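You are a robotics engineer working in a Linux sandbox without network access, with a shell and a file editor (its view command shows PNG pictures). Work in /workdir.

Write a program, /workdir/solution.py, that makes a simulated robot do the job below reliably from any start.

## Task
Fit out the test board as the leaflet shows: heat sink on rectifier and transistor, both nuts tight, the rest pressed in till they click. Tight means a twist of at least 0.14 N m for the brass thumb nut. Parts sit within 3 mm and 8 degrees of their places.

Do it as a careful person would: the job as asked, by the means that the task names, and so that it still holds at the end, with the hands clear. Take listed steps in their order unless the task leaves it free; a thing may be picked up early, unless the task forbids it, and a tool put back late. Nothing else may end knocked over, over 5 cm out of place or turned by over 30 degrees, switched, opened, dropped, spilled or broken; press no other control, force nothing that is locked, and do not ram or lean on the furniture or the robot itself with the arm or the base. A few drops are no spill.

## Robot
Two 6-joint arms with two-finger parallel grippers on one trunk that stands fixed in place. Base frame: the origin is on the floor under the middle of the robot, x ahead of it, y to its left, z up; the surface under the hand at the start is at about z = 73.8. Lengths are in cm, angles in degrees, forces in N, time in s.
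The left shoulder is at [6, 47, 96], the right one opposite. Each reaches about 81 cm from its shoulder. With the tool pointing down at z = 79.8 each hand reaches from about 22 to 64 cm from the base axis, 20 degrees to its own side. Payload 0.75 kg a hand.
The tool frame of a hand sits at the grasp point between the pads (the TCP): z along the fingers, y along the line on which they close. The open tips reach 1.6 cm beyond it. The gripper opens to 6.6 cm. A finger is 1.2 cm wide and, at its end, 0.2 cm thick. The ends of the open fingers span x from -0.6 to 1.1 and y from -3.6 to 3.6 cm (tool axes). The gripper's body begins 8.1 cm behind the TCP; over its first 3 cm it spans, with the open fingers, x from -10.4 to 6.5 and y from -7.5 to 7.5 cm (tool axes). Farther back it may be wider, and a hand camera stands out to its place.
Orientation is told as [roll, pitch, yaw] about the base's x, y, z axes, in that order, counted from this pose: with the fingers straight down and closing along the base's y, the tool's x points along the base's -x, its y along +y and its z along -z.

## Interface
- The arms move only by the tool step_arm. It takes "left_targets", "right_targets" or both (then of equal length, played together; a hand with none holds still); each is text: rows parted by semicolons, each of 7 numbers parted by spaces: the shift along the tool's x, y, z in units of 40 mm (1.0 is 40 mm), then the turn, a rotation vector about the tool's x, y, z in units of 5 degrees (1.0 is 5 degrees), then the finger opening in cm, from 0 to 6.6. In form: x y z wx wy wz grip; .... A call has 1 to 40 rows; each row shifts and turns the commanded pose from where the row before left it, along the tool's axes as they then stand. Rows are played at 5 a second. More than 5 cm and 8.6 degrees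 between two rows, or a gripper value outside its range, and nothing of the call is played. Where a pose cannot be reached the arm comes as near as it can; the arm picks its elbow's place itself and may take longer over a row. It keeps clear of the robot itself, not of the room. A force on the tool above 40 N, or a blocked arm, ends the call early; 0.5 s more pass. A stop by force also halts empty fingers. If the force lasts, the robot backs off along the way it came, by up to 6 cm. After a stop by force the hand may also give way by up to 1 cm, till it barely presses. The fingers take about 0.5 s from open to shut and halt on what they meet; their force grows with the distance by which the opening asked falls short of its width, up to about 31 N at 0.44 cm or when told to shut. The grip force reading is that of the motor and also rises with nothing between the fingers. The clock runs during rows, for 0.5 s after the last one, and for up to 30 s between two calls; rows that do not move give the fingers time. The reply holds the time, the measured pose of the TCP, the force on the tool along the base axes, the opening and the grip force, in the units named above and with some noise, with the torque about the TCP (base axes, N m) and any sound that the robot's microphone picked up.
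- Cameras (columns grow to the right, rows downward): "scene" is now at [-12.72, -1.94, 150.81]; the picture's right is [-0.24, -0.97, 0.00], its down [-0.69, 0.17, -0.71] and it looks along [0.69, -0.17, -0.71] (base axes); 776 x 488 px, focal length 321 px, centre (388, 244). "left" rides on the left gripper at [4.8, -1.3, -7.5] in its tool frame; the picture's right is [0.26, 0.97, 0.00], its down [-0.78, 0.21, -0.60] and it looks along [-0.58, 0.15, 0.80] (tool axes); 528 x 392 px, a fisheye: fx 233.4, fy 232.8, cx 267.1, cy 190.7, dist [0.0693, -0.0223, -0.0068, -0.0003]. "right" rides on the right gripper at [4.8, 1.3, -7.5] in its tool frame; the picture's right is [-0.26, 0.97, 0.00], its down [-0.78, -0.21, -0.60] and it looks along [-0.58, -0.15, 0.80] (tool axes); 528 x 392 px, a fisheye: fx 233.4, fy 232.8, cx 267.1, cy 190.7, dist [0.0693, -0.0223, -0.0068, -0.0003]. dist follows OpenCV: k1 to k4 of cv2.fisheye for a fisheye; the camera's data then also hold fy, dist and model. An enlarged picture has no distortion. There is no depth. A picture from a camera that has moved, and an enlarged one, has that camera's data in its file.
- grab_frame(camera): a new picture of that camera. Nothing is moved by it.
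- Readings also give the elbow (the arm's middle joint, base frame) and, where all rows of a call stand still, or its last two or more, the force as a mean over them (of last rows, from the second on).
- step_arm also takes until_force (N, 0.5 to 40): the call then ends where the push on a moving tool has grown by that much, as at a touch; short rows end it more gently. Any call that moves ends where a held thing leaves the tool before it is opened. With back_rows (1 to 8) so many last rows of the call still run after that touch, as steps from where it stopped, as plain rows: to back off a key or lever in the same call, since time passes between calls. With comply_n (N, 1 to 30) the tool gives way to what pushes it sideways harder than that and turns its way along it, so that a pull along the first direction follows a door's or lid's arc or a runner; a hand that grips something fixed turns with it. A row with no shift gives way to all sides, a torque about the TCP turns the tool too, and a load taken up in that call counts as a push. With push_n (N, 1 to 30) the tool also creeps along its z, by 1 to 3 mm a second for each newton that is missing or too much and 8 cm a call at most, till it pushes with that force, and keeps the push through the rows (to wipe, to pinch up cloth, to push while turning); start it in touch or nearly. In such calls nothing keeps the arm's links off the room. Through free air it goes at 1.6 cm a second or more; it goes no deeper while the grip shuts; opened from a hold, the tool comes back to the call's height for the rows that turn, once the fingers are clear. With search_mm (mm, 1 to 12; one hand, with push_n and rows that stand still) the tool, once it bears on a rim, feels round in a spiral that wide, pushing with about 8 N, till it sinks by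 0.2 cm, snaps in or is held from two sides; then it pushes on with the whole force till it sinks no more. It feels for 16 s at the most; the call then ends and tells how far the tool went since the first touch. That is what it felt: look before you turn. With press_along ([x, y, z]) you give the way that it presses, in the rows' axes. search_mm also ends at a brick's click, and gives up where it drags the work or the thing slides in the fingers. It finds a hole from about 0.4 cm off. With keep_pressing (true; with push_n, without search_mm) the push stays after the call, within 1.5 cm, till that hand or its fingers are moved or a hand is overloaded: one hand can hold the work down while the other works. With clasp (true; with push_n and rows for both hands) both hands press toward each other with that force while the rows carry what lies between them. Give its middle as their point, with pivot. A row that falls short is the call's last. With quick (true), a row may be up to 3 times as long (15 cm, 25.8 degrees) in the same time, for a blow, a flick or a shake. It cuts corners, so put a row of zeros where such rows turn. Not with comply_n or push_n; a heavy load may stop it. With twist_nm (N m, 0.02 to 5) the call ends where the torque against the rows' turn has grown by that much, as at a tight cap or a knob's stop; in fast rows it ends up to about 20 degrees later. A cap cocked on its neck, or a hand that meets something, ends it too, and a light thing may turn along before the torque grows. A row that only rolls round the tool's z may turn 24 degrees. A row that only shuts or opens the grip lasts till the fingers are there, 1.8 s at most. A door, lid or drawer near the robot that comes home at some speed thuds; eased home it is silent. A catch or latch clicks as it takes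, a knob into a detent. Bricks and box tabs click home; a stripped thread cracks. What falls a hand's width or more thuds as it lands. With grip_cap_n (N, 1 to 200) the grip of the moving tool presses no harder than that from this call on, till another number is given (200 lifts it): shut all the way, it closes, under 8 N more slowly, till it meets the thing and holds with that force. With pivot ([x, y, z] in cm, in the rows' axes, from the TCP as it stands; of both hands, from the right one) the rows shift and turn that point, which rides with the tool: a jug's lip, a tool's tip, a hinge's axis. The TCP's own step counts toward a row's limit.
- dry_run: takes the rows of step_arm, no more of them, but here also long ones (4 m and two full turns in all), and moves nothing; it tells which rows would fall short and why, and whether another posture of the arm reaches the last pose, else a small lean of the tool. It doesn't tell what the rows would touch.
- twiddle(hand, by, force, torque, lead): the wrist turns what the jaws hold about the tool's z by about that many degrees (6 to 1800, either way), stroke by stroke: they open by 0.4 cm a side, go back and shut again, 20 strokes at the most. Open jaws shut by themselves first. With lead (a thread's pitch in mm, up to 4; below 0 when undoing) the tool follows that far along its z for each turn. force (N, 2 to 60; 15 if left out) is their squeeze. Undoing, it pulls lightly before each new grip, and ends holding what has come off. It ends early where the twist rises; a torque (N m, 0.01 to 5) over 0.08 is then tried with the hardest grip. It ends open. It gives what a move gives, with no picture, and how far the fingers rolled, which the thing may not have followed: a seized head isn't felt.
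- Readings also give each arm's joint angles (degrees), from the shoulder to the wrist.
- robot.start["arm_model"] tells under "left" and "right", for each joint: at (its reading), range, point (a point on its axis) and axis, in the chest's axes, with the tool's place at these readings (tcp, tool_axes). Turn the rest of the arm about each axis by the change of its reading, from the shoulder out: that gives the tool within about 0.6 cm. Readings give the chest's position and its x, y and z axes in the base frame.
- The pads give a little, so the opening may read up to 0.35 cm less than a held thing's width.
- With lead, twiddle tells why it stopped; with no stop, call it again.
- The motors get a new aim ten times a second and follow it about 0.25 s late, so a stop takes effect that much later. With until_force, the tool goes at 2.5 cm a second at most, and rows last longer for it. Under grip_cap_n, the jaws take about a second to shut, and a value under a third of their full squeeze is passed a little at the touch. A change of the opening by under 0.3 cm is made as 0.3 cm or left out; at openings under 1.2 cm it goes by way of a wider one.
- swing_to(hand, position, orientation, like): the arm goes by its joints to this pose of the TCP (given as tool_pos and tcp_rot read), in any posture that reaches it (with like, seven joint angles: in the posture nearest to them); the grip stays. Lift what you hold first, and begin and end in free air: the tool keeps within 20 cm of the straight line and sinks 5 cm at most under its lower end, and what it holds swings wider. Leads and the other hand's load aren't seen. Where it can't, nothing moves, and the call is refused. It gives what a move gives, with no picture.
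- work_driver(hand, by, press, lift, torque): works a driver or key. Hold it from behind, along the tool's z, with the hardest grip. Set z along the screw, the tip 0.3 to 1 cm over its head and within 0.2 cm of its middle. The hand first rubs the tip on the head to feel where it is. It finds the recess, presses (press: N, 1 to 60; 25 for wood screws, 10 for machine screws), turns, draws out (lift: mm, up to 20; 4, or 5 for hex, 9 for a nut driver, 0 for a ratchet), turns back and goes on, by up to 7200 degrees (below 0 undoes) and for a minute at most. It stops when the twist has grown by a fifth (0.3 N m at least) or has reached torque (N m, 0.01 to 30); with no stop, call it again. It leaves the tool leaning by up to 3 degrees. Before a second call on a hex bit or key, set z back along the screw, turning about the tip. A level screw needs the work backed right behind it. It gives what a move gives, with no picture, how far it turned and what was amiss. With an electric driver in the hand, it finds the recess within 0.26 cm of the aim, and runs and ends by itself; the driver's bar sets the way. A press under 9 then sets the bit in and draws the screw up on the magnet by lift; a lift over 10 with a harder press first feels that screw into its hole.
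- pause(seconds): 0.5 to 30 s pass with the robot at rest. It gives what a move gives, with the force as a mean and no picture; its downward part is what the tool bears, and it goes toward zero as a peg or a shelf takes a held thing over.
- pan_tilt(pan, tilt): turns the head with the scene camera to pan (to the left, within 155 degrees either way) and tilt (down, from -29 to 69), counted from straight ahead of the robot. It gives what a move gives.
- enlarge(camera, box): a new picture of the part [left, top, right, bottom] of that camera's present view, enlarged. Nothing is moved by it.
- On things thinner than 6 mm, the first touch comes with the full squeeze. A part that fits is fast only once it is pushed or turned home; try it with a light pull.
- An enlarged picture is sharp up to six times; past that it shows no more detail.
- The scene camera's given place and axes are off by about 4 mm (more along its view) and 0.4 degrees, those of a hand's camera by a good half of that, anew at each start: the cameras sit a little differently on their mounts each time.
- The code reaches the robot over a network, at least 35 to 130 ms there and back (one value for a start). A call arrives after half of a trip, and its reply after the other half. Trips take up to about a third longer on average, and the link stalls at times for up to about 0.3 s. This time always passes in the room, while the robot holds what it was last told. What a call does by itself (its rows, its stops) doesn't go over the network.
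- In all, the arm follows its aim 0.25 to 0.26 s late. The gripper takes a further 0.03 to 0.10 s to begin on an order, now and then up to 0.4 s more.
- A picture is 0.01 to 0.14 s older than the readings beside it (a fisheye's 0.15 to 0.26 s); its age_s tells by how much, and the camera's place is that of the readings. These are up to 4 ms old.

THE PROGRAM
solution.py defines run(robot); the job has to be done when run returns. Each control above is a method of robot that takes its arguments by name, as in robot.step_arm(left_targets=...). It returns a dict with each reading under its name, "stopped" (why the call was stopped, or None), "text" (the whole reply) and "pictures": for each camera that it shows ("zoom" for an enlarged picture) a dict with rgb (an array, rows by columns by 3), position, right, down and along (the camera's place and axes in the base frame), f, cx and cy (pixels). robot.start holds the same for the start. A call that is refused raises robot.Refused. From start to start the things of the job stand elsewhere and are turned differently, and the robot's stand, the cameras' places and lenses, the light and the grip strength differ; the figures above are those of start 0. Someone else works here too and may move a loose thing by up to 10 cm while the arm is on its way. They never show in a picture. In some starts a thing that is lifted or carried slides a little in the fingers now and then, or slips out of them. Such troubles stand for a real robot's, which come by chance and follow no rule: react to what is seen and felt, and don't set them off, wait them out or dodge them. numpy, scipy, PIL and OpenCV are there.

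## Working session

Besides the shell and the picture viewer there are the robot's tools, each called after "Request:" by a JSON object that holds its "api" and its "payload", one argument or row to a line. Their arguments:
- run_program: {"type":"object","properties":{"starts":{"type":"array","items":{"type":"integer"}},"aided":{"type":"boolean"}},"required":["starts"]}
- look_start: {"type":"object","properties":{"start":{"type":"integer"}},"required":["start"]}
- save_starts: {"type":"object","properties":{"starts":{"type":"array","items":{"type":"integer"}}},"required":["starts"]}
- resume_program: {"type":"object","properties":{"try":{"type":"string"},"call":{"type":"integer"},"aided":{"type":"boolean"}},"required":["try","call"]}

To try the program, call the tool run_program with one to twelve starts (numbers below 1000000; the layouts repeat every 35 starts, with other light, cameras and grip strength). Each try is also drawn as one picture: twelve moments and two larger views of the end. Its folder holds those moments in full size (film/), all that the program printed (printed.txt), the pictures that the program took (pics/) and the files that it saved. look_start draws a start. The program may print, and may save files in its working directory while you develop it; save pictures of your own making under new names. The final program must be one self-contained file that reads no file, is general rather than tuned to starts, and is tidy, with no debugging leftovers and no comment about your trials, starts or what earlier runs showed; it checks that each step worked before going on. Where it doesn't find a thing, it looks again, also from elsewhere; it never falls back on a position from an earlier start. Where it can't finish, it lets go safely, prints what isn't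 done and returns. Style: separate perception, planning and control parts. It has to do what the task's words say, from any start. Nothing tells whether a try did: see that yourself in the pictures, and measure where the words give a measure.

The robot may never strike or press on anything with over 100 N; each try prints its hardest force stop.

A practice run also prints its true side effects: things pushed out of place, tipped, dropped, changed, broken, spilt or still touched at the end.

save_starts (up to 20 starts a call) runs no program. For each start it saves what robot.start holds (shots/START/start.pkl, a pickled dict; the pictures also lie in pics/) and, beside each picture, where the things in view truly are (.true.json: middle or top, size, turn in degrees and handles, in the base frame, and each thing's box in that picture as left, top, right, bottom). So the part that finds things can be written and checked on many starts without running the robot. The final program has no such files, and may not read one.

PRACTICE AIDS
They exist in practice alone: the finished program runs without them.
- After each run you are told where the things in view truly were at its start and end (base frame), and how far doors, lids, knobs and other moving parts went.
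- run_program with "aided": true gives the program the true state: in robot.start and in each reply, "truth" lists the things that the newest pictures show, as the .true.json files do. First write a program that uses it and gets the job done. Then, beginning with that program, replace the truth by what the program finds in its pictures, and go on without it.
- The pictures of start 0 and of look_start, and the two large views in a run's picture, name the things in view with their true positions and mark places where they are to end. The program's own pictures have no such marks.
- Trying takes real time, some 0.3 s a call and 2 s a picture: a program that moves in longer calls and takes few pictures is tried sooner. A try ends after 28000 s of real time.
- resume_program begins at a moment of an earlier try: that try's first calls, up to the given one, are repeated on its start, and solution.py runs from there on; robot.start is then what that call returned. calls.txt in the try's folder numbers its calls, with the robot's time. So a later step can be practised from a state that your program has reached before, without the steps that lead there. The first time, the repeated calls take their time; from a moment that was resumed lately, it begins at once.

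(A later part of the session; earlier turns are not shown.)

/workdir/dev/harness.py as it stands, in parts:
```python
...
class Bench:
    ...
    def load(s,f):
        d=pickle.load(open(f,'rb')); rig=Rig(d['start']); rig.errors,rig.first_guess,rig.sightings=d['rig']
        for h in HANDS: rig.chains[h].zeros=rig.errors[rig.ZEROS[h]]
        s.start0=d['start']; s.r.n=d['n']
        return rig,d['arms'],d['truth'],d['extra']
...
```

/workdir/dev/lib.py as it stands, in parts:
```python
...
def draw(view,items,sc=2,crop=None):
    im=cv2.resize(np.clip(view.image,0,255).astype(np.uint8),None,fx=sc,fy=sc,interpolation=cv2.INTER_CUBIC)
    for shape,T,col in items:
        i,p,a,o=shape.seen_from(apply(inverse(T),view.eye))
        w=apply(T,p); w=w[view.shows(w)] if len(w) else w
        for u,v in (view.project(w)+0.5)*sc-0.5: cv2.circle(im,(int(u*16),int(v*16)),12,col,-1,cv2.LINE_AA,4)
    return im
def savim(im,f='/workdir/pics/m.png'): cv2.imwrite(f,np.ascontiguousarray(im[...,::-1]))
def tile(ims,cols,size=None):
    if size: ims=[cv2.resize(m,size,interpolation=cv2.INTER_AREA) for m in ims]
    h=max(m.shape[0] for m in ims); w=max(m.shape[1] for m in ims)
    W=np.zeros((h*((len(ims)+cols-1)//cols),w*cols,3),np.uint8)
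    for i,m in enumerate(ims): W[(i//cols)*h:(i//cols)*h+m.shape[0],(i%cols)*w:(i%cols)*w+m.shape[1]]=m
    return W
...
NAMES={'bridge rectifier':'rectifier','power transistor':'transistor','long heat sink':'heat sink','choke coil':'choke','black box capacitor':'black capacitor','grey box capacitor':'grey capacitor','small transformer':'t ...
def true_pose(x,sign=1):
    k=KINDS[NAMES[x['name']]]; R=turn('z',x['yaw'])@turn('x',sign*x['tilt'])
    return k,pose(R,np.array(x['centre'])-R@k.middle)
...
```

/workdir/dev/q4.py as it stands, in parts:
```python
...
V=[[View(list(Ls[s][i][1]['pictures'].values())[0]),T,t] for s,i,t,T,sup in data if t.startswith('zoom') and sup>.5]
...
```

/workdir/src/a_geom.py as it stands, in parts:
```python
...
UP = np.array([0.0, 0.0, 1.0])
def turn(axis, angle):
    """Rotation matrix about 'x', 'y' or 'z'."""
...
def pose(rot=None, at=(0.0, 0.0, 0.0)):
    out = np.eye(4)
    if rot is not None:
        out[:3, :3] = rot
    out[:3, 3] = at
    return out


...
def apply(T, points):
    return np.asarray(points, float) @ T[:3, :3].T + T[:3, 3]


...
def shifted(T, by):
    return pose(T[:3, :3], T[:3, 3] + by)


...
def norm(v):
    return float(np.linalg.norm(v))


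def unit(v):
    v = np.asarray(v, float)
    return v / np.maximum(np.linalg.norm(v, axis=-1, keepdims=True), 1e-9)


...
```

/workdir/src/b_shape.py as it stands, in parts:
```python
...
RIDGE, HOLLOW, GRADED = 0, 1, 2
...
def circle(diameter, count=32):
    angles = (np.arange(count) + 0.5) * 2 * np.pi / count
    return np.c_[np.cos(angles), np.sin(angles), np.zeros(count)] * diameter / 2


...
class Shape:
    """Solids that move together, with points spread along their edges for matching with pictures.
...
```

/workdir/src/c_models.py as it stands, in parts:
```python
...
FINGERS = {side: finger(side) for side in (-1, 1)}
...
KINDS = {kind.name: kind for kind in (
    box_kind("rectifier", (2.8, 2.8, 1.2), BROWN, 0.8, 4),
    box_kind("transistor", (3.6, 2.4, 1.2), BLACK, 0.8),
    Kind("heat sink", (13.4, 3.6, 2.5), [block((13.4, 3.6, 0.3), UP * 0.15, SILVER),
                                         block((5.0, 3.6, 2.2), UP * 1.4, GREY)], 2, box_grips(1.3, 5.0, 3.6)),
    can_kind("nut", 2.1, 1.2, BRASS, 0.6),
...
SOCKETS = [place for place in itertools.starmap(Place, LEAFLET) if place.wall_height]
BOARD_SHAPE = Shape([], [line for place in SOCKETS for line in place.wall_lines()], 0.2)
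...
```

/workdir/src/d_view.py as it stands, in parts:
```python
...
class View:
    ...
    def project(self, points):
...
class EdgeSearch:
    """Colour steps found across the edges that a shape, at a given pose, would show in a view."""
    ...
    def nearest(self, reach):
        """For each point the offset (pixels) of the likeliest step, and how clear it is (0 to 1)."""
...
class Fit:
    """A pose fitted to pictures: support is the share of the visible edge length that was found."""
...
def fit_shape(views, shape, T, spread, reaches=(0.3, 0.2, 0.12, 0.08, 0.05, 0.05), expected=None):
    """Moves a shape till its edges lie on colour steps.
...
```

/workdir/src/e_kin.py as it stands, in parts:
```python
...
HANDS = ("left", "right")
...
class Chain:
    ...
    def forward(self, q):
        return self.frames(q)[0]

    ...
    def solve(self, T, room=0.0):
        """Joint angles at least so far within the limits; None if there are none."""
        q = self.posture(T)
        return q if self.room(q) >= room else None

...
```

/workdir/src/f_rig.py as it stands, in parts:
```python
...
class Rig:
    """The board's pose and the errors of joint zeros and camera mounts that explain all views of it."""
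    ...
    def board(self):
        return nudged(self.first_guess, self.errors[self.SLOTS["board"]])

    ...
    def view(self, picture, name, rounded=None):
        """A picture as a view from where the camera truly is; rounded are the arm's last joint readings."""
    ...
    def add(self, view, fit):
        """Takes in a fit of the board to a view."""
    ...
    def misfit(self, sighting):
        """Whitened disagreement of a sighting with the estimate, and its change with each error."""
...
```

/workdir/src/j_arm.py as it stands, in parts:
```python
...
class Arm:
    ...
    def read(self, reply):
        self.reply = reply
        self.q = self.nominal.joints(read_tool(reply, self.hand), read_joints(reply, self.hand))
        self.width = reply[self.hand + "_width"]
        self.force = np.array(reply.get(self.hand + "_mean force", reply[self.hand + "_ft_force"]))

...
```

Request:
{"api": "run_program", "payload": {
  "starts": [0,1,2,3,7,8,10,11,14,16],
  "aided": true
}}

```text
start 0: the program ran to its end; ended at 243 s after 84 calls; force stops 0; side effects: none; picture: runs/012_start0/film.png
truly, at the start (base frame, cm): bridge rectifier middle [44.8, -14.9, 74.4], turned 29.0 degrees; power transistor middle [54.3, 32.8, 74.4], turned -159.0 degrees; long heat sink middle [40.2, 7.7, 75.0], turned -81.0 degrees; choke coil middle [53.7, -29.8, 74.7], turned -70.0 degrees; black box capacitor middle [35.3, -25.6, 74.6], turned -30.0 degrees; black box capacitor middle [39.4, 25.9, 74.6], turned 79.0 degrees; grey box capacitor middle [34.1, -6.9, 74.9], turned -103.0 degrees; small transformer middle [50.1, -11.3, 75.1], turned 130.0 degrees; yellow box capacitor middle [38.9, 20.2, 74.4], turned -89.0 degrees; plug-in relay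 middle [36.8, -13.6, 74.8], turned -180.0 degrees; blue can capacitor middle [44.4, 21.4, 74.6], turned 177.0 degrees; blue can capacitor middle [43.4, -27.0, 74.6], turned 176.0 degrees; purple can capacitor middle [48.6, 22.2, 74.4], turned 43.0 degrees; fuse carrier middle [37.7, -33.3, 74.3], turned 17.0 degrees; control card middle [46.1, -34.1, 74.0], turned 10.0 degrees; round buzzer middle [44.9, -23.2, 74.5], turned -141.0 degrees
truly, at the end (base frame, cm): bridge rectifier middle [44.8, -14.9, 74.4], turned 29.0 degrees; power transistor middle [54.3, 32.8, 74.4], turned -159.0 degrees; long heat sink middle [40.2, 7.7, 75.0], turned -81.0 degrees; choke coil middle [53.7, -29.8, 74.7], turned -70.0 degrees; black box capacitor middle [35.3, -25.6, 74.6], turned -30.0 degrees; black box capacitor middle [39.4, 25.9, 74.6], turned 79.0 degrees; grey box capacitor middle [34.1, -6.9, 74.9], turned -103.0 degrees; small transformer middle [50.1, -11.3, 75.1], turned 130.0 degrees; yellow box capacitor middle [38.9, 20.2, 74.4], turned -89.0 degrees; plug-in relay middle [36.8, -13.6, 74.8], turned -180.0 degrees; blue can capacitor middle [44.4, 21.4, 74.6], turned 177.0 degrees; blue can capacitor middle [43.4, -27.0, 74.6], turned 176.0 degrees; purple can capacitor middle [48.6, 22.2, 74.4], turned 43.0 degrees; fuse carrier middle [37.7, -33.3, 74.3], turned 17.0 degrees; control card middle [46.1, -34.1, 74.0], turned 10.0 degrees; round buzzer middle [44.9, -23.2, 74.5], turned -141.0 degrees
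[54.15  4.53 75.79] 15
checkpoint cal call 37
solution.py:1151: RuntimeWarning: invalid value encountered in arccos
  lean=np.degrees(np.arccos(-(p.pose@G.tools)[:,2,2]))
none rectifier
checkpoint end call 84

start 1: the program ran to its end; ended at 229 s after 82 calls; force stops 0; side effects: none; picture: runs/012_start1/film.png
truly, at the start (base frame, cm): bridge rectifier middle [44.0, -16.9, 74.4], turned 145.0 degrees; power transistor middle [33.4, 8.9, 74.4], turned -89.0 degrees; long heat sink middle [38.3, 3.1, 75.0], turned -91.0 degrees; choke coil middle [41.5, -9.3, 74.7], turned -67.0 degrees; black box capacitor middle [39.6, -28.9, 74.6], turned -67.0 degrees; black box capacitor middle [41.7, 23.7, 74.6], turned 173.0 degrees; grey box capacitor middle [43.3, -22.8, 74.9], turned -157.0 degrees; small transformer middle [47.5, -45.4, 74.8], turned 101.0 degrees; yellow box capacitor middle [50.4, 13.8, 74.4], turned 61.0 degrees; plug-in relay middle [53.8, -39.1, 74.7], turned -82.0 degrees; blue can capacitor middle [56.2, 17.7, 74.6], turned 75.0 degrees; blue can capacitor middle [54.9, -19.1, 74.6], turned -172.0 degrees; purple can capacitor middle [39.2, 14.2, 74.4], turned 157.0 degrees; fuse carrier middle [36.8, -21.7, 74.4], turned -7.0 degrees; control card middle [50.9, -34.3, 74.2], turned -2.0 degrees; round buzzer middle [48.5, -30.0, 74.5], turned 154.0 degrees
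truly, at the end (base frame, cm): bridge rectifier middle [44.0, -16.9, 74.4], turned 145.0 degrees; power transistor middle [33.4, 8.9, 74.4], turned -89.0 degrees; long heat sink middle [38.3, 3.1, 75.0], turned -91.0 degrees; choke coil middle [41.5, -9.3, 74.7], turned -67.0 degrees; black box capacitor middle [39.6, -28.9, 74.6], turned -67.0 degrees; black box capacitor middle [41.7, 23.7, 74.6], turned 173.0 degrees; grey box capacitor middle [43.3, -22.8, 74.9], turned -157.0 degrees; small transformer middle [47.5, -45.4, 74.8], turned 101.0 degrees; yellow box capacitor middle [50.4, 13.8, 74.4], turned 61.0 degrees; plug-in relay middle [53.8, -39.1, 74.7], turned -82.0 degrees; blue can capacitor middle [56.2, 17.7, 74.6], turned 75.0 degrees; blue can capacitor middle [54.9, -19.1, 74.6], turned -172.0 degrees; purple can capacitor middle [39.2, 14.2, 74.4], turned 157.0 degrees; fuse carrier middle [36.8, -21.7, 74.4], turned -7.0 degrees; control card middle [50.9, -34.3, 74.2], turned -2.0 degrees; round buzzer middle [48.5, -30.0, 74.5], turned 154.0 degrees
[52.63  0.06 75.79] 15
checkpoint cal call 37
solution.py:1151: RuntimeWarning: invalid value encountered in arccos
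  lean=np.degrees(np.arccos(-(p.pose@G.tools)[:,2,2]))
none rectifier
none yellow capacitor
checkpoint end call 82

start 2: the program ran to its end; ended at 237 s after 84 calls; force stops 0; side effects: none; picture: runs/012_start2/film.png
truly, at the start (base frame, cm): bridge rectifier middle [53.3, -15.2, 74.4], turned -22.0 degrees; power transistor middle [56.1, 18.7, 74.4], turned 55.0 degrees; long heat sink middle [43.4, 1.7, 75.0], turned -92.0 degrees; choke coil middle [46.9, -29.6, 74.7], turned 81.0 degrees; black box capacitor middle [45.0, -9.3, 74.6], turned -147.0 degrees; black box capacitor middle [50.1, 19.1, 74.6], turned -174.0 degrees; grey box capacitor middle [39.4, -20.2, 74.9], turned 69.0 degrees; small transformer middle [55.8, -40.9, 74.8], turned 51.0 degrees; yellow box capacitor middle [47.7, 12.7, 74.4], turned 16.0 degrees; plug-in relay middle [62.1, -18.6, 74.8], turned -44.0 degrees; blue can capacitor middle [44.8, 19.9, 74.6], turned 113.0 degrees; blue can capacitor middle [51.5, -46.6, 74.3], turned -150.0 degrees; purple can capacitor middle [44.9, 25.1, 74.4], turned 133.0 degrees; fuse carrier middle [44.0, -37.8, 74.4], turned 123.0 degrees; control card middle [48.6, -22.4, 74.2], turned -1.0 degrees; brass thumb nut middle [40.2, 21.2, 74.4], turned -153.0 degrees
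truly, at the end (base frame, cm): bridge rectifier middle [53.3, -15.2, 74.4], turned -22.0 degrees; power transistor middle [56.1, 18.7, 74.4], turned 55.0 degrees; long heat sink middle [43.4, 1.7, 75.0], turned -92.0 degrees; choke coil middle [46.9, -29.6, 74.7], turned 81.0 degrees; black box capacitor middle [45.0, -9.3, 74.6], turned -147.0 degrees; black box capacitor middle [50.1, 19.1, 74.6], turned -174.0 degrees; grey box capacitor middle [39.4, -20.2, 74.9], turned 69.0 degrees; small transformer middle [55.8, -40.9, 74.8], turned 51.0 degrees; yellow box capacitor middle [47.7, 12.7, 74.4], turned 16.0 degrees; plug-in relay middle [62.1, -18.6, 74.8], turned -44.0 degrees; blue can capacitor middle [44.8, 19.9, 74.6], turned 113.0 degrees; blue can capacitor middle [51.5, -46.6, 74.3], turned -150.0 degrees; purple can capacitor middle [44.9, 25.1, 74.4], turned 133.0 degrees; fuse carrier middle [44.0, -37.8, 74.4], turned 123.0 degrees; control card middle [48.6, -22.4, 74.2], turned -1.0 degrees; round buzzer middle [56.5, -33.5, 74.5], turned 24.0 degrees
[58.85  0.21 75.8 ] 15
checkpoint cal call 37
solution.py:1151: RuntimeWarning: invalid value encountered in arccos
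  lean=np.degrees(np.arccos(-(p.pose@G.tools)[:,2,2]))
none rectifier
no survey left 0 [48.89   nan   nan   nan   nan   nan]
checkpoint end call 84

start 3: the program ran to its end; ended at 237 s after 83 calls; force stops 0; side effects: none; picture: runs/012_start3/film.png
truly, at the start (base frame, cm): bridge rectifier middle [46.6, -24.2, 74.4], turned 81.0 degrees; power transistor middle [45.9, 34.0, 74.4], turned -15.0 degrees; long heat sink middle [39.1, 10.0, 75.0], turned -87.0 degrees; choke coil middle [55.1, -12.3, 74.7], turned -55.0 degrees; black box capacitor middle [49.6, -4.0, 74.6], turned -28.0 degrees; black box capacitor middle [39.8, 30.7, 74.6], turned -126.0 degrees; grey box capacitor middle [56.5, -25.1, 74.8], turned -2.0 degrees; small transformer middle [56.9, -4.4, 75.1], turned 98.0 degrees; yellow box capacitor middle [34.2, 8.7, 74.4], turned 114.0 degrees; plug-in relay middle [42.8, -8.5, 74.8], turned -18.0 degrees; blue can capacitor middle [41.9, -0.3, 74.6], turned -12.0 degrees; blue can capacitor middle [40.1, -19.1, 74.6], turned 110.0 degrees; purple can capacitor middle [35.0, 23.8, 74.4], turned -38.0 degrees; fuse carrier middle [33.4, -5.5, 74.4], turned 76.0 degrees; control card middle [47.4, -14.7, 74.2], turned 13.0 degrees; round buzzer middle [57.3, -17.7, 74.4], turned -84.0 degrees
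truly, at the end (base frame, cm): bridge rectifier middle [46.6, -24.2, 74.4], turned 81.0 degrees; power transistor middle [45.9, 34.0, 74.4], turned -15.0 degrees; long heat sink middle [39.1, 10.0, 75.0], turned -87.0 degrees; choke coil middle [55.1, -12.3, 74.7], turned -55.0 degrees; black box capacitor middle [49.6, -4.0, 74.6], turned -28.0 degrees; black box capacitor middle [36.6, 35.9, 74.6], turned -126.0 degrees; grey box capacitor middle [56.5, -25.1, 74.8], turned -2.0 degrees; small transformer middle [56.9, -4.4, 75.1], turned 98.0 degrees; yellow box capacitor middle [34.2, 8.7, 74.4], turned 114.0 degrees; plug-in relay middle [42.8, -8.5, 74.8], turned -18.0 degrees; blue can capacitor middle [41.9, -0.3, 74.6], turned -12.0 degrees; blue can capacitor middle [40.1, -19.1, 74.6], turned 110.0 degrees; purple can capacitor middle [35.0, 23.8, 74.4], turned -38.0 degrees; fuse carrier middle [33.4, -5.5, 74.4], turned 76.0 degrees; control card middle [47.4, -14.7, 74.2], turned 13.0 degrees; round buzzer middle [57.3, -17.7, 74.4], turned -84.0 degrees
[53.09 10.08 75.79] 15
checkpoint cal call 36
solution.py:1151: RuntimeWarning: invalid value encountered in arccos
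  lean=np.degrees(np.arccos(-(p.pose@G.tools)[:,2,2]))
none rectifier
checkpoint end call 83

start 7: the program ran to its end; ended at 223 s after 80 calls; force stops 0; side effects: none; picture: runs/012_start7/film.png
truly, at the start (base frame, cm): bridge rectifier middle [29.7, 5.2, 74.4], turned -61.0 degrees; power transistor middle [32.0, 33.3, 74.4], turned -170.0 degrees; long heat sink middle [27.2, 17.5, 75.0], turned -89.0 degrees; choke coil middle [45.3, -27.7, 74.4], turned -55.0 degrees; black box capacitor middle [24.9, -17.0, 74.6], turned 4.0 degrees; black box capacitor middle [30.2, 40.7, 74.6], turned -133.0 degrees; grey box capacitor middle [27.6, -30.0, 74.6], turned 155.0 degrees; small transformer middle [31.7, -17.3, 75.1], turned 53.0 degrees; yellow box capacitor middle [24.4, 30.3, 74.4], turned 165.0 degrees; plug-in relay middle [39.8, -16.5, 74.8], turned -66.0 degrees; blue can capacitor middle [40.9, 28.5, 74.6], turned -82.0 degrees; blue can capacitor middle [39.3, 0.9, 74.6], turned -35.0 degrees; purple can capacitor middle [32.5, 19.7, 74.4], turned -61.0 degrees; fuse carrier middle [34.4, -0.1, 74.4], turned 85.0 degrees; control card middle [29.7, -5.5, 74.2], turned 10.0 degrees; round buzzer middle [33.7, -10.2, 74.5], turned -66.0 degrees
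truly, at the end (base frame, cm): bridge rectifier middle [29.7, 5.2, 74.4], turned -61.0 degrees; power transistor middle [35.2, 29.2, 74.4], turned 180.0 degrees; long heat sink middle [27.2, 17.5, 75.0], turned -89.0 degrees; choke coil middle [45.3, -27.7, 74.4], turned -55.0 degrees; black box capacitor middle [24.9, -17.0, 74.6], turned 4.0 degrees; black box capacitor middle [30.2, 40.7, 74.6], turned -133.0 degrees; grey box capacitor middle [27.6, -30.0, 74.6], turned 155.0 degrees; small transformer middle [31.7, -17.3, 75.1], turned 53.0 degrees; yellow box capacitor middle [24.4, 30.3, 74.4], turned 165.0 degrees; plug-in relay middle [39.8, -16.5, 74.8], turned -66.0 degrees; blue can capacitor middle [40.9, 28.5, 74.6], turned -82.0 degrees; blue can capacitor middle [39.3, 0.9, 74.6], turned -35.0 degrees; purple can capacitor middle [32.5, 19.7, 74.4], turned -61.0 degrees; fuse carrier middle [34.4, -0.1, 74.4], turned 85.0 degrees; control card middle [29.7, -5.5, 74.2], turned 10.0 degrees; round buzzer middle [33.7, -10.2, 74.5], turned -66.0 degrees
[42.77 14.96 75.8 ] 14
checkpoint cal call 34
solution.py:1151: RuntimeWarning: invalid value encountered in arccos
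  lean=np.degrees(np.arccos(-(p.pose@G.tools)[:,2,2]))
none rectifier
none purple can
checkpoint end call 80

start 8: the program ran to its end; ended at 232 s after 81 calls; force stops 0; side effects: none; picture: runs/012_start8/film.png
truly, at the start (base frame, cm): bridge rectifier middle [57.7, -44.1, 74.3], turned 108.0 degrees; power transistor middle [39.1, 2.9, 74.4], turned 175.0 degrees; long heat sink middle [47.0, -7.7, 75.0], turned -91.0 degrees; choke coil middle [50.7, -20.7, 74.7], turned 126.0 degrees; black box capacitor middle [44.1, -34.8, 74.6], turned -10.0 degrees; black box capacitor middle [55.9, 9.6, 74.6], turned 116.0 degrees; grey box capacitor middle [43.4, -27.8, 74.9], turned 162.0 degrees; small transformer middle [43.4, -41.7, 75.1], turned 52.0 degrees; yellow box capacitor middle [55.9, 22.9, 74.4], turned 141.0 degrees; plug-in relay middle [43.6, -17.9, 74.8], turned 51.0 degrees; blue can capacitor middle [46.7, 3.0, 74.6], turned 60.0 degrees; blue can capacitor middle [49.5, -26.8, 74.6], turned -91.0 degrees; purple can capacitor middle [47.2, 14.0, 74.4], turned 85.0 degrees; fuse carrier middle [48.1, -39.6, 74.4], turned 92.0 degrees; control card middle [54.7, -32.2, 74.2], turned -26.0 degrees; round buzzer middle [55.9, -20.8, 74.5], turned -122.0 degrees
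truly, at the end (base frame, cm): bridge rectifier middle [57.7, -44.1, 74.3], turned 108.0 degrees; power transistor middle [39.1, 2.9, 74.4], turned 175.0 degrees; long heat sink middle [47.0, -7.7, 75.0], turned -91.0 degrees; choke coil middle [50.7, -20.7, 74.7], turned 126.0 degrees; black box capacitor middle [44.1, -34.8, 74.6], turned -10.0 degrees; black box capacitor middle [55.9, 9.6, 74.6], turned 116.0 degrees; grey box capacitor middle [45.7, -25.9, 74.9], turned 160.0 degrees; small transformer middle [43.4, -41.7, 75.1], turned 52.0 degrees; yellow box capacitor middle [55.9, 22.9, 74.4], turned 141.0 degrees; plug-in relay middle [43.6, -17.9, 74.8], turned 51.0 degrees; blue can capacitor middle [46.7, 3.0, 74.6], turned 60.0 degrees; blue can capacitor middle [49.5, -26.8, 74.6], turned -91.0 degrees; purple can capacitor middle [47.2, 14.0, 74.4], turned 85.0 degrees; fuse carrier middle [48.1, -39.6, 74.4], turned 92.0 degrees; control card middle [54.7, -32.2, 74.2], turned -26.0 degrees; round buzzer middle [55.9, -20.8, 74.5], turned -122.0 degrees
[57.66 -5.   75.79] 13
checkpoint cal call 32
no survey left 0 [51.31   nan   nan   nan   nan   nan]
checkpoint end call 81

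start 10: the program ran to its end; ended at 266 s after 86 calls; force stops 0; side effects: none; picture: runs/012_start10/film.png
truly, at the start (base frame, cm): bridge rectifier middle [37.7, -32.9, 74.4], turned -106.0 degrees; power transistor middle [32.8, 9.8, 74.4], turned -112.0 degrees; long heat sink middle [30.7, -6.1, 75.0], turned -95.0 degrees; choke coil middle [30.4, -29.7, 74.7], turned 67.0 degrees; black box capacitor middle [27.0, -46.1, 74.3], turned -9.0 degrees; black box capacitor middle [30.7, 20.5, 74.6], turned 66.0 degrees; grey box capacitor middle [44.6, -36.2, 74.9], turned 117.0 degrees; small transformer middle [39.1, -21.6, 75.1], turned -99.0 degrees; yellow box capacitor middle [27.9, 13.1, 74.4], turned 73.0 degrees; plug-in relay middle [25.9, -35.9, 74.8], turned 162.0 degrees; blue can capacitor middle [40.6, 10.1, 74.6], turned 150.0 degrees; blue can capacitor middle [42.2, -51.1, 74.3], turned 50.0 degrees; purple can capacitor middle [40.5, 19.5, 74.4], turned -3.0 degrees; fuse carrier middle [38.7, -42.1, 74.4], turned -166.0 degrees; control card middle [29.6, -19.4, 74.2], turned -168.0 degrees; round buzzer middle [29.8, -38.1, 74.5], turned 124.0 degrees
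truly, at the end (base frame, cm): bridge rectifier middle [37.7, -32.9, 74.4], turned -106.0 degrees; power transistor middle [32.8, 9.8, 74.4], turned -112.0 degrees; long heat sink middle [30.7, -6.1, 75.0], turned -95.0 degrees; choke coil middle [30.4, -29.7, 74.7], turned 67.0 degrees; black box capacitor middle [27.0, -46.1, 74.3], turned -9.0 degrees; black box capacitor middle [30.7, 20.5, 74.6], turned 66.0 degrees; grey box capacitor middle [44.6, -36.2, 74.9], turned 117.0 degrees; small transformer middle [39.1, -21.6, 75.1], turned -99.0 degrees; yellow box capacitor middle [27.9, 13.1, 74.4], turned 73.0 degrees; plug-in relay middle [25.9, -35.9, 74.8], turned 162.0 degrees; blue can capacitor middle [40.6, 10.1, 74.6], turned 150.0 degrees; blue can capacitor middle [42.2, -51.1, 74.3], turned 50.0 degrees; purple can capacitor middle [40.5, 19.5, 74.4], turned -3.0 degrees; fuse carrier middle [38.7, -42.1, 74.4], turned -166.0 degrees; control card middle [29.6, -19.4, 74.2], turned -168.0 degrees; round buzzer middle [29.8, -38.1, 74.5], turned 124.0 degrees
[43.49 -5.47 75.8 ] 15
checkpoint cal call 37
solution.py:1151: RuntimeWarning: invalid value encountered in arccos
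  lean=np.degrees(np.arccos(-(p.pose@G.tools)[:,2,2]))
none rectifier
checkpoint end call 86

start 11: the program ran to its end; ended at 253 s after 85 calls; force stops 0; side effects: none; picture: runs/012_start11/film.png
truly, at the start (base frame, cm): bridge rectifier middle [44.7, -28.0, 74.4], turned 34.0 degrees; power transistor middle [32.3, 35.2, 74.4], turned -149.0 degrees; long heat sink middle [35.3, 13.5, 75.0], turned -75.0 degrees; choke coil middle [34.0, 0.1, 74.7], turned -130.0 degrees; black box capacitor middle [49.7, -21.5, 74.6], turned -5.0 degrees; black box capacitor middle [43.0, 24.9, 74.6], turned -135.0 degrees; grey box capacitor middle [44.1, -39.2, 74.6], turned 0.0 degrees; small transformer middle [36.4, -20.6, 75.1], turned 83.0 degrees; yellow box capacitor middle [28.5, 16.6, 74.4], turned -124.0 degrees; plug-in relay middle [40.9, -8.3, 74.8], turned -97.0 degrees; blue can capacitor middle [44.3, 38.7, 74.6], turned -15.0 degrees; blue can capacitor middle [41.0, -3.2, 74.6], turned -11.0 degrees; purple can capacitor middle [40.2, 30.5, 74.4], turned 118.0 degrees; fuse carrier middle [32.0, -10.4, 74.4], turned -38.0 degrees; control card middle [38.2, -26.7, 74.2], turned 163.0 degrees; round buzzer middle [45.4, -14.0, 74.5], turned 37.0 degrees
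truly, at the end (base frame, cm): bridge rectifier middle [44.7, -28.0, 74.4], turned 34.0 degrees; power transistor middle [32.3, 35.2, 74.4], turned -149.0 degrees; long heat sink middle [35.3, 13.5, 75.0], turned -75.0 degrees; choke coil middle [34.0, 0.1, 74.7], turned -130.0 degrees; black box capacitor middle [49.7, -21.5, 74.6], turned -5.0 degrees; black box capacitor middle [43.0, 24.9, 74.6], turned -135.0 degrees; grey box capacitor middle [44.1, -39.2, 74.6], turned 0.0 degrees; small transformer middle [36.4, -20.6, 75.1], turned 83.0 degrees; yellow box capacitor middle [28.5, 16.6, 74.4], turned -124.0 degrees; plug-in relay middle [40.9, -8.3, 74.8], turned -97.0 degrees; blue can capacitor middle [44.3, 38.7, 74.6], turned -15.0 degrees; blue can capacitor middle [41.0, -3.2, 74.6], turned -11.0 degrees; purple can capacitor middle [40.2, 30.5, 74.4], turned 118.0 degrees; fuse carrier middle [32.0, -10.4, 74.4], turned -38.0 degrees; control card middle [38.2, -26.7, 74.2], turned 163.0 degrees; round buzzer middle [45.4, -14.0, 74.5], turned 37.0 degrees
[48.54  9.34 75.8 ] 15
checkpoint cal call 36
solution.py:1151: RuntimeWarning: invalid value encountered in arccos
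  lean=np.degrees(np.arccos(-(p.pose@G.tools)[:,2,2]))
none rectifier
checkpoint end call 85

start 14: the program ran to its end; ended at 256 s after 88 calls; force stops 0; side effects: none; picture: runs/012_start14/film.png
truly, at the start (base frame, cm): bridge rectifier middle [28.7, -30.6, 74.4], turned 1.0 degrees; power transistor middle [39.7, 23.4, 74.4], turned -58.0 degrees; long heat sink middle [29.3, -8.2, 75.0], turned -107.0 degrees; choke coil middle [41.0, -36.5, 74.7], turned -5.0 degrees; black box capacitor middle [36.7, -14.9, 74.6], turned 19.0 degrees; black box capacitor middle [24.0, 24.5, 74.6], turned -116.0 degrees; grey box capacitor middle [34.9, -29.0, 74.9], turned 171.0 degrees; small transformer middle [30.4, -21.1, 75.1], turned 116.0 degrees; yellow box capacitor middle [36.0, 17.7, 74.4], turned 108.0 degrees; plug-in relay middle [28.2, -45.4, 74.5], turned 35.0 degrees; blue can capacitor middle [31.1, 26.3, 74.6], turned 51.0 degrees; blue can capacitor middle [43.7, -19.3, 74.6], turned -171.0 degrees; purple can capacitor middle [32.0, 13.7, 74.4], turned 118.0 degrees; fuse carrier middle [46.6, -41.6, 74.1], turned -107.0 degrees; control card middle [35.7, -46.5, 73.9], turned -59.0 degrees; round buzzer middle [35.2, -24.6, 74.5], turned 2.0 degrees
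truly, at the end (base frame, cm): bridge rectifier middle [28.7, -30.6, 74.4], turned 1.0 degrees; power transistor middle [39.7, 23.4, 74.4], turned -58.0 degrees; long heat sink middle [29.3, -8.2, 75.0], turned -107.0 degrees; choke coil middle [41.0, -36.5, 74.7], turned -5.0 degrees; black box capacitor middle [36.7, -14.9, 74.6], turned 19.0 degrees; black box capacitor middle [24.0, 24.5, 74.6], turned -116.0 degrees; grey box capacitor middle [34.9, -29.0, 74.9], turned 171.0 degrees; small transformer middle [30.4, -21.1, 75.1], turned 116.0 degrees; yellow box capacitor middle [36.0, 17.7, 74.4], turned 108.0 degrees; plug-in relay middle [28.2, -45.4, 74.5], turned 35.0 degrees; blue can capacitor middle [31.1, 26.3, 74.6], turned 51.0 degrees; blue can capacitor middle [43.7, -19.3, 74.6], turned -171.0 degrees; purple can capacitor middle [32.0, 13.7, 74.4], turned 118.0 degrees; fuse carrier middle [46.6, -41.6, 74.1], turned -107.0 degrees; control card middle [35.7, -46.5, 73.9], turned -59.0 degrees; round buzzer middle [35.2, -24.6, 74.5], turned 2.0 degrees
[43.53 -0.28 75.8 ] 16
checkpoint cal call 38
solution.py:1151: RuntimeWarning: invalid value encountered in arccos
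  lean=np.degrees(np.arccos(-(p.pose@G.tools)[:,2,2]))
none rectifier
checkpoint end call 88

start 16: the program ran to its end; ended at 213 s after 80 calls; force stops 0; side effects: none; picture: runs/012_start16/film.png
truly, at the start (base frame, cm): bridge rectifier middle [34.7, 1.3, 74.4], turned 116.0 degrees; power transistor middle [34.9, 40.1, 74.4], turned 58.0 degrees; long heat sink middle [30.8, 22.5, 75.0], turned 79.0 degrees; choke coil middle [38.7, -24.2, 74.5], turned -157.0 degrees; black box capacitor middle [30.1, -7.9, 74.6], turned 89.0 degrees; black box capacitor middle [34.8, 33.4, 74.6], turned 63.0 degrees; grey box capacitor middle [32.1, -13.9, 74.9], turned -57.0 degrees; small transformer middle [46.6, 1.8, 75.1], turned 170.0 degrees; yellow box capacitor middle [42.1, 30.0, 74.4], turned -111.0 degrees; plug-in relay middle [44.1, -28.6, 74.5], turned 84.0 degrees; blue can capacitor middle [35.0, 11.0, 74.6], turned 165.0 degrees; blue can capacitor middle [39.5, -6.6, 74.6], turned -2.0 degrees; purple can capacitor middle [36.7, 25.4, 74.4], turned 114.0 degrees; fuse carrier middle [45.1, -14.4, 74.4], turned 1.0 degrees; control card middle [46.1, -2.5, 74.2], turned -13.0 degrees; round buzzer middle [31.9, -28.8, 74.2], turned 37.0 degrees
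truly, at the end (base frame, cm): bridge rectifier middle [34.7, 1.3, 74.4], turned 116.0 degrees; power transistor middle [34.9, 40.1, 74.4], turned 58.0 degrees; long heat sink middle [30.8, 22.5, 75.0], turned 79.0 degrees; choke coil middle [38.7, -24.2, 74.5], turned -157.0 degrees; black box capacitor middle [30.1, -7.9, 74.6], turned 89.0 degrees; black box capacitor middle [34.8, 33.4, 74.6], turned 63.0 degrees; grey box capacitor middle [32.1, -13.9, 74.9], turned -57.0 degrees; small transformer middle [46.6, 1.8, 75.1], turned 170.0 degrees; yellow box capacitor middle [42.1, 30.0, 74.4], turned -111.0 degrees; plug-in relay middle [44.1, -28.6, 74.5], turned 84.0 degrees; blue can capacitor middle [35.0, 11.0, 74.6], turned 165.0 degrees; blue can capacitor middle [39.5, -6.6, 74.6], turned -2.0 degrees; purple can capacitor middle [36.7, 25.4, 74.4], turned 114.0 degrees; fuse carrier middle [40.4, -10.0, 74.4], turned -5.0 degrees; control card middle [46.1, -2.5, 74.2], turned -13.0 degrees; round buzzer middle [31.9, -28.8, 74.2], turned 37.0 degrees
[48.22 14.99 75.79] 13
checkpoint cal call 32
solution.py:1151: RuntimeWarning: invalid value encountered in arccos
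  lean=np.degrees(np.arccos(-(p.pose@G.tools)[:,2,2]))
none rectifier
checkpoint end call 80
```

```bash
ls /workdir/runs
```

```text
002_start1
003_start0
004_start0
005_start0
006_start0
006_start12
006_start5
007_start0
008_start0
009_start5
010_start5
011_start5
012_start0
012_start1
012_start10
012_start11
012_start14
012_start16
012_start2
012_start3
012_start7
012_start8
```

```bash
cd /workdir && cat >> dev/lib.py <<'E'
STARTS=[0,1,2,3,7,8,10,11,14,16]
def loadrun(d,cp='cal'):
    c=pickle.load(open(f'/workdir/runs/{d}/{cp}.pkl','rb')); rig=Rig(c['start']); rig.errors,rig.first_guess,rig.sightings=c['rig']
    for h in HANDS: rig.chains[h].zeros=rig.errors[rig.ZEROS[h]]
    return rig,c
def mkview(rig,rec):
    tag,h,pic,q,w,now=rec; v=rig.view(pic,h,q)
    if h!='scene':
        T=rig.chains[h].forward(v.reading); v.blockers=[(T@pose(None,[0,k*w/2,0]),FINGERS[k],.12) for k in (1,-1)]
    return v
def loadviews(d): return pickle.load(open(f'/workdir/runs/{d}/views.pkl','rb'))
E
cat > dev/r6.py <<'E'
exec(open('/workdir/dev/lib.py').read())
out=[]
for s in STARTS:
    rig,c=loadrun(f'012_start{s}'); E={h:[] for h in HANDS}; last={h:np.zeros(3) for h in HANDS}
    for i,rec in enumerate(loadviews(f'012_start{s}')):
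        if not rec[0].startswith('part'): continue
        v=mkview(rig,rec); xs=[x for x in rec[5] if NAMES.get(x['name'])==rec[0][5:]]
        if not xs: continue
        x=min(xs,key=lambda x:norm(v.project(x['centre'])-264)); best=None
        for sign in ((1,-1) if x['tilt'] and rec[0][5:] in('choke','control card') else (1,)):
            k,T0=true_pose(x,sign)
            if k.folds==0 and x['tilt']>45:
                Ts=[pose(R,np.array(x['centre'])-R@k.middle) for R in [turn('z',a)@turn('x',90) for a in range(0,180,20)]]
            else: Ts=[T0]
            for T in Ts:
              for d in [last[rec[1]]]+([] if len(E[rec[1]])>1 else [np.array([a,b,0]) for a in(-.4,0,.4) for b in (-.4,0,.4)]):
                f=fit_shape([v],k.shape,shifted(T,d),[1,1,.3,2,2,10],(.4,.3,.2,.12,.08,.05))
                if best is None or f.support>best.support: best=f
        e=apply(best.pose,k.middle)-x['centre']
        out.append((s,i,k.name,best.pose,best.support,e))
        if best.support>.7: E[rec[1]].append(e); last[rec[1]]=np.median(E[rec[1]],0)
    print(s,rig.board[:3,3].round(2),rig.errors[5].round(2),*[(len(E[h]),np.median(E[h],0).round(2),np.std(E[h],0).round(2)) for h in HANDS if E[h]],flush=True)
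pickle.dump(out,open('dev/partfits.pkl','wb'))
for n in KINDS: print(n,np.round([o[4] for o in out if o[2]==n],2))
E
time python3 dev/r6.py
```

```text
0 [54.15  4.53 75.79] -0.57 (9, array([ 0.56, -0.23,  0.19]), array([0.19, 0.1 , 0.23]))
1 [52.63  0.06 75.79] 0.19 (2, array([-0.82,  0.02,  0.14]), array([0.12, 0.02, 0.03])) (6, array([-0.41,  0.1 ,  0.2 ]), array([0.3 , 0.13, 0.22]))
2 [58.85  0.21 75.8 ] 0.47 (7, array([0.51, 0.03, 0.16]), array([0.13, 0.1 , 0.09])) (4, array([0.79, 0.33, 0.28]), array([0.16, 0.11, 0.02]))
3 [53.09 10.08 75.79] -0.23 (4, array([-0.1 ,  0.05,  0.13]), array([0.06, 0.09, 0.17])) (8, array([-0.23,  0.07,  0.22]), array([0.05, 0.06, 0.09]))
7 [42.77 14.96 75.8 ] -0.34 (6, array([-0.44,  0.02,  0.21]), array([0.15, 0.1 , 0.12])) (7, array([-0.57,  0.  ,  0.23]), array([0.1 , 0.12, 0.12]))
8 [57.66 -5.   75.79] 0.05 (5, array([-0.7 , -0.15,  0.1 ]), array([0.09, 0.09, 0.12])) (10, array([-0.63,  0.02,  0.2 ]), array([0.09, 0.05, 0.14]))
10 [43.49 -5.47 75.8 ] -0.89 (5, array([ 0.5 , -0.48,  0.19]), array([0.22, 0.11, 0.04])) (4, array([-0.46, -0.2 , -0.05]), array([0.21, 0.15, 0.22]))
11 [48.54  9.34 75.8 ] -0.99 (3, array([ 0.45, -0.57, -0.17]), array([0.16, 0.17, 0.25])) (8, array([-0.31, -0.49,  0.11]), array([0.19, 0.12, 0.09]))
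14 [43.53 -0.28 75.8 ] -0.12 (5, array([ 0.32, -0.33,  0.2 ]), array([0.08, 0.06, 0.08])) (9, array([ 0.1 , -0.28,  0.12]), array([0.08, 0.09, 0.07]))
16 [48.22 14.99 75.79] 0.12 (6, array([-0.2 , -0.06,  0.18]), array([0.09, 0.07, 0.05])) (7, array([-0.02,  0.12,  0.2 ]), array([0.1 , 0.1 , 0.28]))
rectifier [0.98]
transistor [0.6  0.66 0.98 0.94 0.96 0.8  0.96 0.59 0.98 0.97]
heat sink [0.56 0.39 0.65 0.7  0.77 0.77 0.76 0.63 0.61 0.66]
nut [0.88]
transformer [0.74 0.63 0.53 0.73 0.8  0.76 0.51 0.76 0.75 0.75]
grey capacitor [0.77 0.45 0.87 0.95 0.94 0.83 0.56 0.93 0.83 0.92]
black capacitor [0.3  0.97 0.98 0.99 0.97 0.93 0.83 0.97 0.99 0.79 0.97 0.98 0.92 0.89 0.7  0.94 0.98 0.91 0.99 0.99]
choke [0.7  0.72 0.52 0.7  0.84 0.83 0.72 0.75 0.89]
purple can [0.63 0.5  0.97 0.99 0.95 0.53 0.92 0.97 0.99]
blue can [0.56 0.96 0.98 0.72 0.98 0.57 0.94 0.97 0.97 0.98 0.97 0.57 0.95 0.58 0.48 0.97 0.98 0.97 0.96 0.98]
relay [0.96 0.7  0.99 0.98 0.96 0.93 0.72 0.94 0.97 0.98]
yellow capacitor [0.53 0.9  0.68 0.97 0.97 0.96 0.99 0.98 0.96]
buzzer [0.95 0.97 0.97 0.69 0.94 0.97 0.96 0.98 0.97 0.93]
control card [0.94 0.92 0.68 0.83 0.8  0.8  0.7  0.95 0.92 0.57]
fuse carrier [0.97 0.97 0.99 0.99 0.98 0.98 0.61 0.98 0.99 0.97]
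real	0m22.271s
user	0m21.656s
sys	0m0.249s
```

```bash
cd /workdir && cat dev/q4.py | head -40; python3 - <<'E'
exec(open('dev/lib.py').read())
rig,c=loadrun('012_start3'); V=loadviews('012_start3'); ims=[]
for i in (3,6):
    v=mkview(rig,V[i]); f=fit_shape([v],BOARD_SHAPE,rig.board,[1,1,1,5,5,5],(.3,.2,.12,.08,.05,.05)); print(f.support)
    ims.append(draw(v,[(BOARD_SHAPE,f.pose,(255,0,255))],3)[400:1200,400:1200])
savim(tile(ims,2))
E
```

```text
__name__='x'; exec(open('/workdir/dev/q3.py').read())
data=pickle.load(open('dev/bfit.pkl','rb')); Ls={s:pickle.load(open(f'runs/006_start{s}/log.pkl','rb')) for s in (0,12,5)}
V=[[View(list(Ls[s][i][1]['pictures'].values())[0]),T,t] for s,i,t,T,sup in data if t.startswith('zoom') and sup>.5]
print(len(V))
OFF={n:.325 for n in SOCK}
def sshape(n): return Shape([],lines=sock_lines(n,'top',OFF[n],H[n])+sock_lines(n,'foot',OFF[n],0),spacing=.15)
for it in range(9):
    B=Shape([],lines=[l for n in SOCK for l in sock_lines(n,'top',OFF[n],H[n])+sock_lines(n,'foot',OFF[n],0)],spacing=.25)
    sup=[]
    for v in V:
        f=fit_shape([v[0]],B,v[1],[1,1,1,5,5,5],(.12,.08,.05)); v[1]=f.pose; sup.append(f.support)
    print('support',np.mean(sup).round(3))
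    for n in SOCK:
        sh=sshape(n); A=[];b=[];W=[]
        for v,T,t in V:
            e=EdgeSearch(v,sh,T,.1)
            if len(e.points)==0: continue
            o,c=e.nearest(.1); w=apply(T,e.points)
            sl=np.column_stack([((v.project(w+.01*T[:3,k])-e.pixels)*e.normals).sum(1) for k in range(3)])/.01/e.scale[:,None]
            top=e.points[:,2]>.1; out=np.where(top[:,None],sh.second[e.index],sh.first[e.index])
            A.append(np.c_[sl[:,:2],sl[:,2]*top,(sl*out).sum(1),sl[:,2]*~top,1/e.scale]); b.append(o/e.scale); W.append(c)
        A=np.vstack(A);b=np.hstack(b);W=np.hstack(W); x=np.zeros(6)
        for k in range(5):
            w=W/(1+((b-A@x)/.03)**2); x=np.linalg.solve(A.T@(A*w[:,None])+np.diag([0,0,0,0,0,.01]),A.T@(w*b))
        SOCK[n][0]+=x[0];SOCK[n][1]+=x[1];H[n]+=x[2]-x[4]*0;OFF[n]+=x[3]
        if it==8: print(n,np.round(SOCK[n],3),'H',round(H[n],3),'off',round(OFF[n],3),'foot',x[4].round(3),'pxbias',x[5].round(2),'rms',np.sqrt(np.average((b-A@x)**2,weights=w)).round(3))
k=15.45/(SOCK['L1'][0]-SOCK['C1'][0]); print(k); pickle.dump((SOCK,H,OFF),open('dev/board.pkl','wb'))
for v,T,t in V:
    if 'scene' in t: print(T[:3,3],to_rotvec(T[:3,:3]@turn('z',90)))
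0.9830705151943783
0.681327640402644
```

View /workdir/pics/m.png

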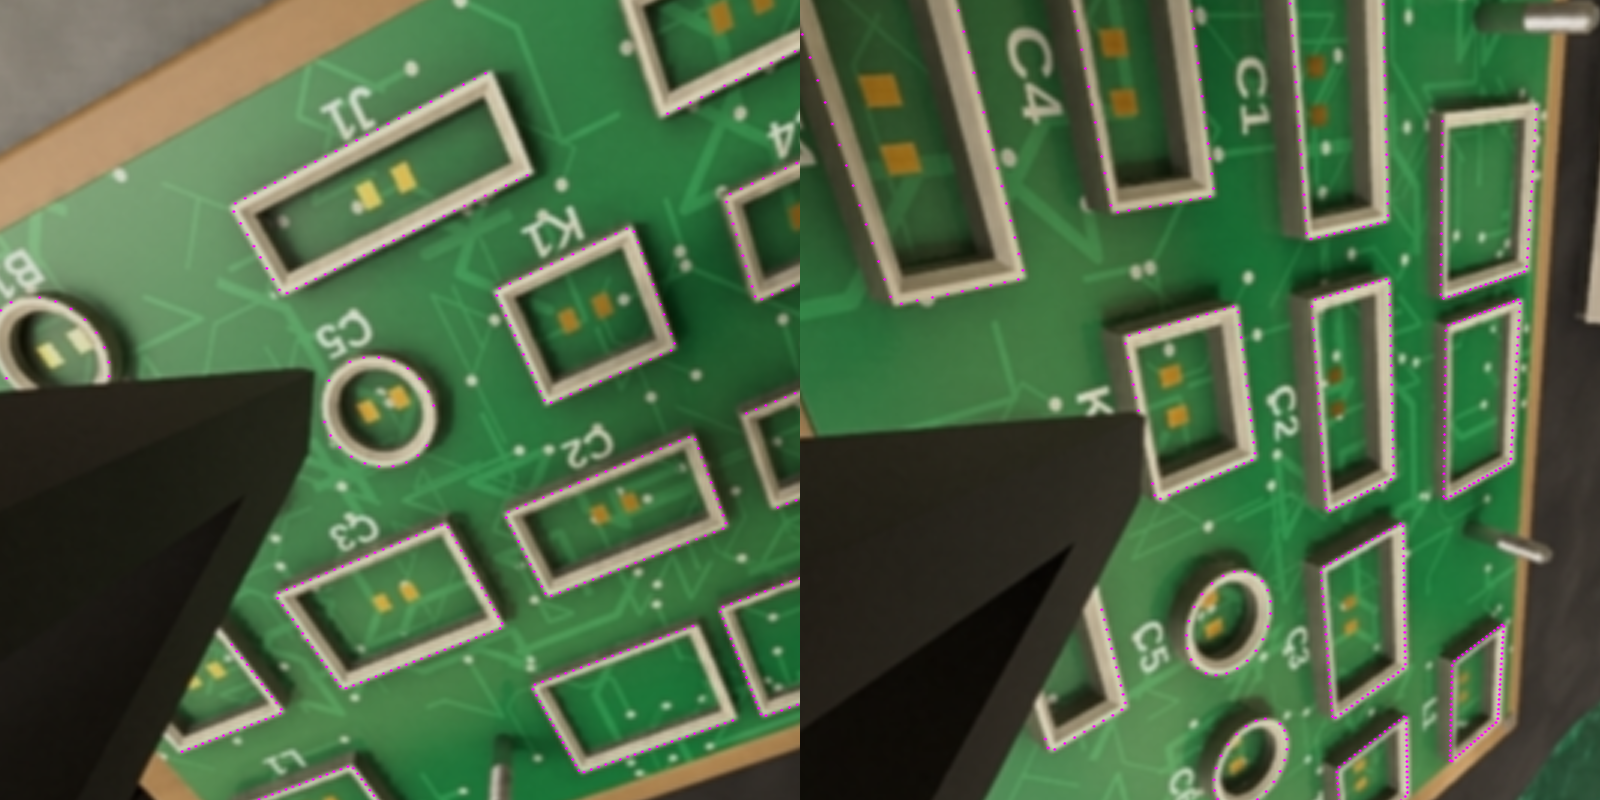

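```bash
cd /workdir && cat > dev/r7.py <<'E'
exec(open('/workdir/dev/lib.py').read())
from scipy.optimize import least_squares
V=[]; rigs={}
for s in STARTS:
    rig,c=loadrun(f'012_start{s}'); rigs[s]=rig
    for rec in loadviews(f'012_start{s}'):
        if rec[0]=='board':
            v=mkview(rig,rec); f=fit_shape([v],BOARD_SHAPE,rig.board,[1,1,1,5,5,5],(.3,.2,.12,.08,.05))
            if f.support>.55: V.append([v,f,s])
print(len(V))
for p in SOCKETS: p.off=np.array([.3,.3])
def lines(p):
    size=p.kind.size
    c=circle(size[0]+2*p.off[0],24) if p.kind.folds==0 else np.array([[-1,-1,0],[1,-1,0],[1,1,0],[-1,1,0]])*np.r_[size[:2]/2+p.off,0]
    c=c+p.at+UP*p.wall_height
    return [(a,b,UP,unit(np.cross(b-a,UP)),GRADED) for a,b in zip(c,np.roll(c,-1,0))]
for it in range(5):
    B=Shape([],[l for p in SOCKETS for l in lines(p)],.2)
    for v in V: v[1]=fit_shape([v[0]],B,v[1].pose,[1,1,1,5,5,5],(.1,.05))
    print('support',np.mean([v[1].support for v in V]).round(3))
    for p in SOCKETS:
        sh=Shape([],lines(p),.15); A=[];b=[];W=[]
        for v,f,s in V:
            T=f.pose; e=EdgeSearch(v,sh,T,.1)
            if len(e.points)==0: continue
            o,c=e.nearest(.1); w=apply(T,e.points)
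            sl=np.column_stack([((v.project(w+.01*T[:3,k])-e.pixels)*e.normals).sum(1) for k in range(3)])/.01/e.scale[:,None]
            out=sh.second[e.index]; oo=sl[:,:2]*out[:,:2]
            if p.kind.folds==0: oo=np.c_[oo.sum(1),0*oo[:,0]]
            A.append(np.c_[sl,oo,1/e.scale,~e.outline]); b.append(o/e.scale); W.append(c)
        A=np.vstack(A);b=np.hstack(b);W=np.hstack(W); x=np.zeros(7)
        for k in range(5):
            w=W/(1+((b-A@x)/.03)**2); x=np.linalg.solve(A.T@(A*w[:,None])+np.diag([0,0,0,0,1e-3,.01,0]),A.T@(w*b))
        p.at[:2]+=x[:2]; p.wall_height+=x[2]; p.off+=x[3:5]
        if it==4: print(p.kind.name.ljust(17),p.at[:2].round(3),'H',round(p.wall_height,3),'off',p.off.round(3),'px,crease',x[5:].round(3),'rms',np.sqrt(np.average((b-A@x)**2,weights=w)).round(3))
# scale and height from kinematics, with the board held at yaw 0
for sc in (.99,.995,1,1.005):
  row=[]
  for z in (75.5,75.6,75.7,75.8):
    tot=0; pos=[]
    for s,rig in rigs.items():
        rig.sightings=[]; rig.first_guess=pose(turn('z',-90),[*rig.board[:2,3],z]); rig.errors[:6]=0; rig.SPREAD=Rig.SPREAD.copy(); rig.SPREAD[5]=.02
        for v,f,ss in V:
            if ss==s:
                T=f.pose.copy(); T[:3,3]=v.eye+(T[:3,3]-v.eye)*sc; rig.add(v,Fit(T,1,1,f.information))
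        rig.solve(4); tot+=sum(norm(rig.misfit(x)[0])**2 for x in rig.sightings)+((rig.errors/rig.SPREAD)**2).sum(); pos.append(rig.board[:2,3])
    pos=(np.array(pos)+2.5)%5-2.5
    row.append('%.0f %s%s'%(tot,(pos.mean(0)%5).round(2),pos.std(0).round(2)))
  print(sc,*row)
E
time python3 dev/r7.py
```

```text
140
support 0.798
support 0.489
support 0.391
support 0.421
support 0.453
rectifier         [-5.55   5.774] H 0.493 off [0.227 0.09 ] px,crease [-0.042  0.015] rms 0.03
transistor        [-1.186  5.768] H 0.516 off [0.235 0.088] px,crease [0.068 0.017] rms 0.03
transformer       [8.017 1.035] H 0.705 off [0.194 0.104] px,crease [0.236 0.01 ] rms 0.03
grey capacitor    [2.784 1.026] H 0.716 off [0.179 0.09 ] px,crease [0.463 0.036] rms 0.036
black capacitor   [-2.582  1.045] H 0.7 off [0.165 0.079] px,crease [0.715 0.039] rms 0.036
black capacitor   [-7.756  1.011] H 0.655 off [0.201 0.117] px,crease [ 0.343 -0.004] rms 0.03
choke             [7.813 5.786] H 0.706 off [0.205 0.096] px,crease [0.069 0.008] rms 0.026
purple can        [ 8.241 -2.932] H 0.665 off [0.187 0.3  ] px,crease [ 0.556 -0.029] rms 0.05
blue can          [ 4.526 -2.922] H 0.672 off [0.161 0.3  ] px,crease [ 1.16 -0.03] rms 0.045
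blue can          [ 0.815 -2.932] H 0.639 off [0.166 0.3  ] px,crease [ 1.201 -0.04 ] rms 0.046
relay             [-3.585 -3.039] H 0.772 off [0.052 0.157] px,crease [ 2.13  -0.072] rms 0.044
yellow capacitor  [-8.162 -3.011] H 0.725 off [0.174 0.218] px,crease [0.667 0.024] rms 0.036
buzzer            [ 5.838 -6.302] H 0.612 off [0.203 0.3  ] px,crease [ 0.386 -0.051] rms 0.048
control card      [-1.191 -6.313] H 0.676 off [0.114 0.173] px,crease [ 1.075 -0.012] rms 0.038
fuse carrier      [-7.78  -6.307] H 0.643 off [0.197 0.238] px,crease [ 0.374 -0.01 ] rms 0.031
0.99 5628 [3.45 4.84][0.48 0.25] 5456 [3.41 4.83][0.47 0.25] 5338 [3.39 4.82][0.47 0.25] 5236 [3.38 4.82][0.48 0.24]
0.995 5196 [3.52 4.83][0.47 0.25] 5077 [3.5  4.82][0.47 0.25] 4977 [3.49 4.82][0.47 0.25] 4893 [3.48 4.81][0.47 0.24]
1 4916 [3.62 4.82][0.47 0.25] 4816 [3.6  4.82][0.47 0.25] 4732 [3.59 4.81][0.47 0.25] 4663 [3.58 4.8 ][0.47 0.25]
1.005 4744 [3.72 4.81][0.47 0.25] 4660 [3.71 4.8 ][0.47 0.25] 4589 [3.7 4.8][0.47 0.25] 4533 [3.69 4.79][0.48 0.25]
real	0m30.758s
user	0m30.245s
sys	0m0.444s
```

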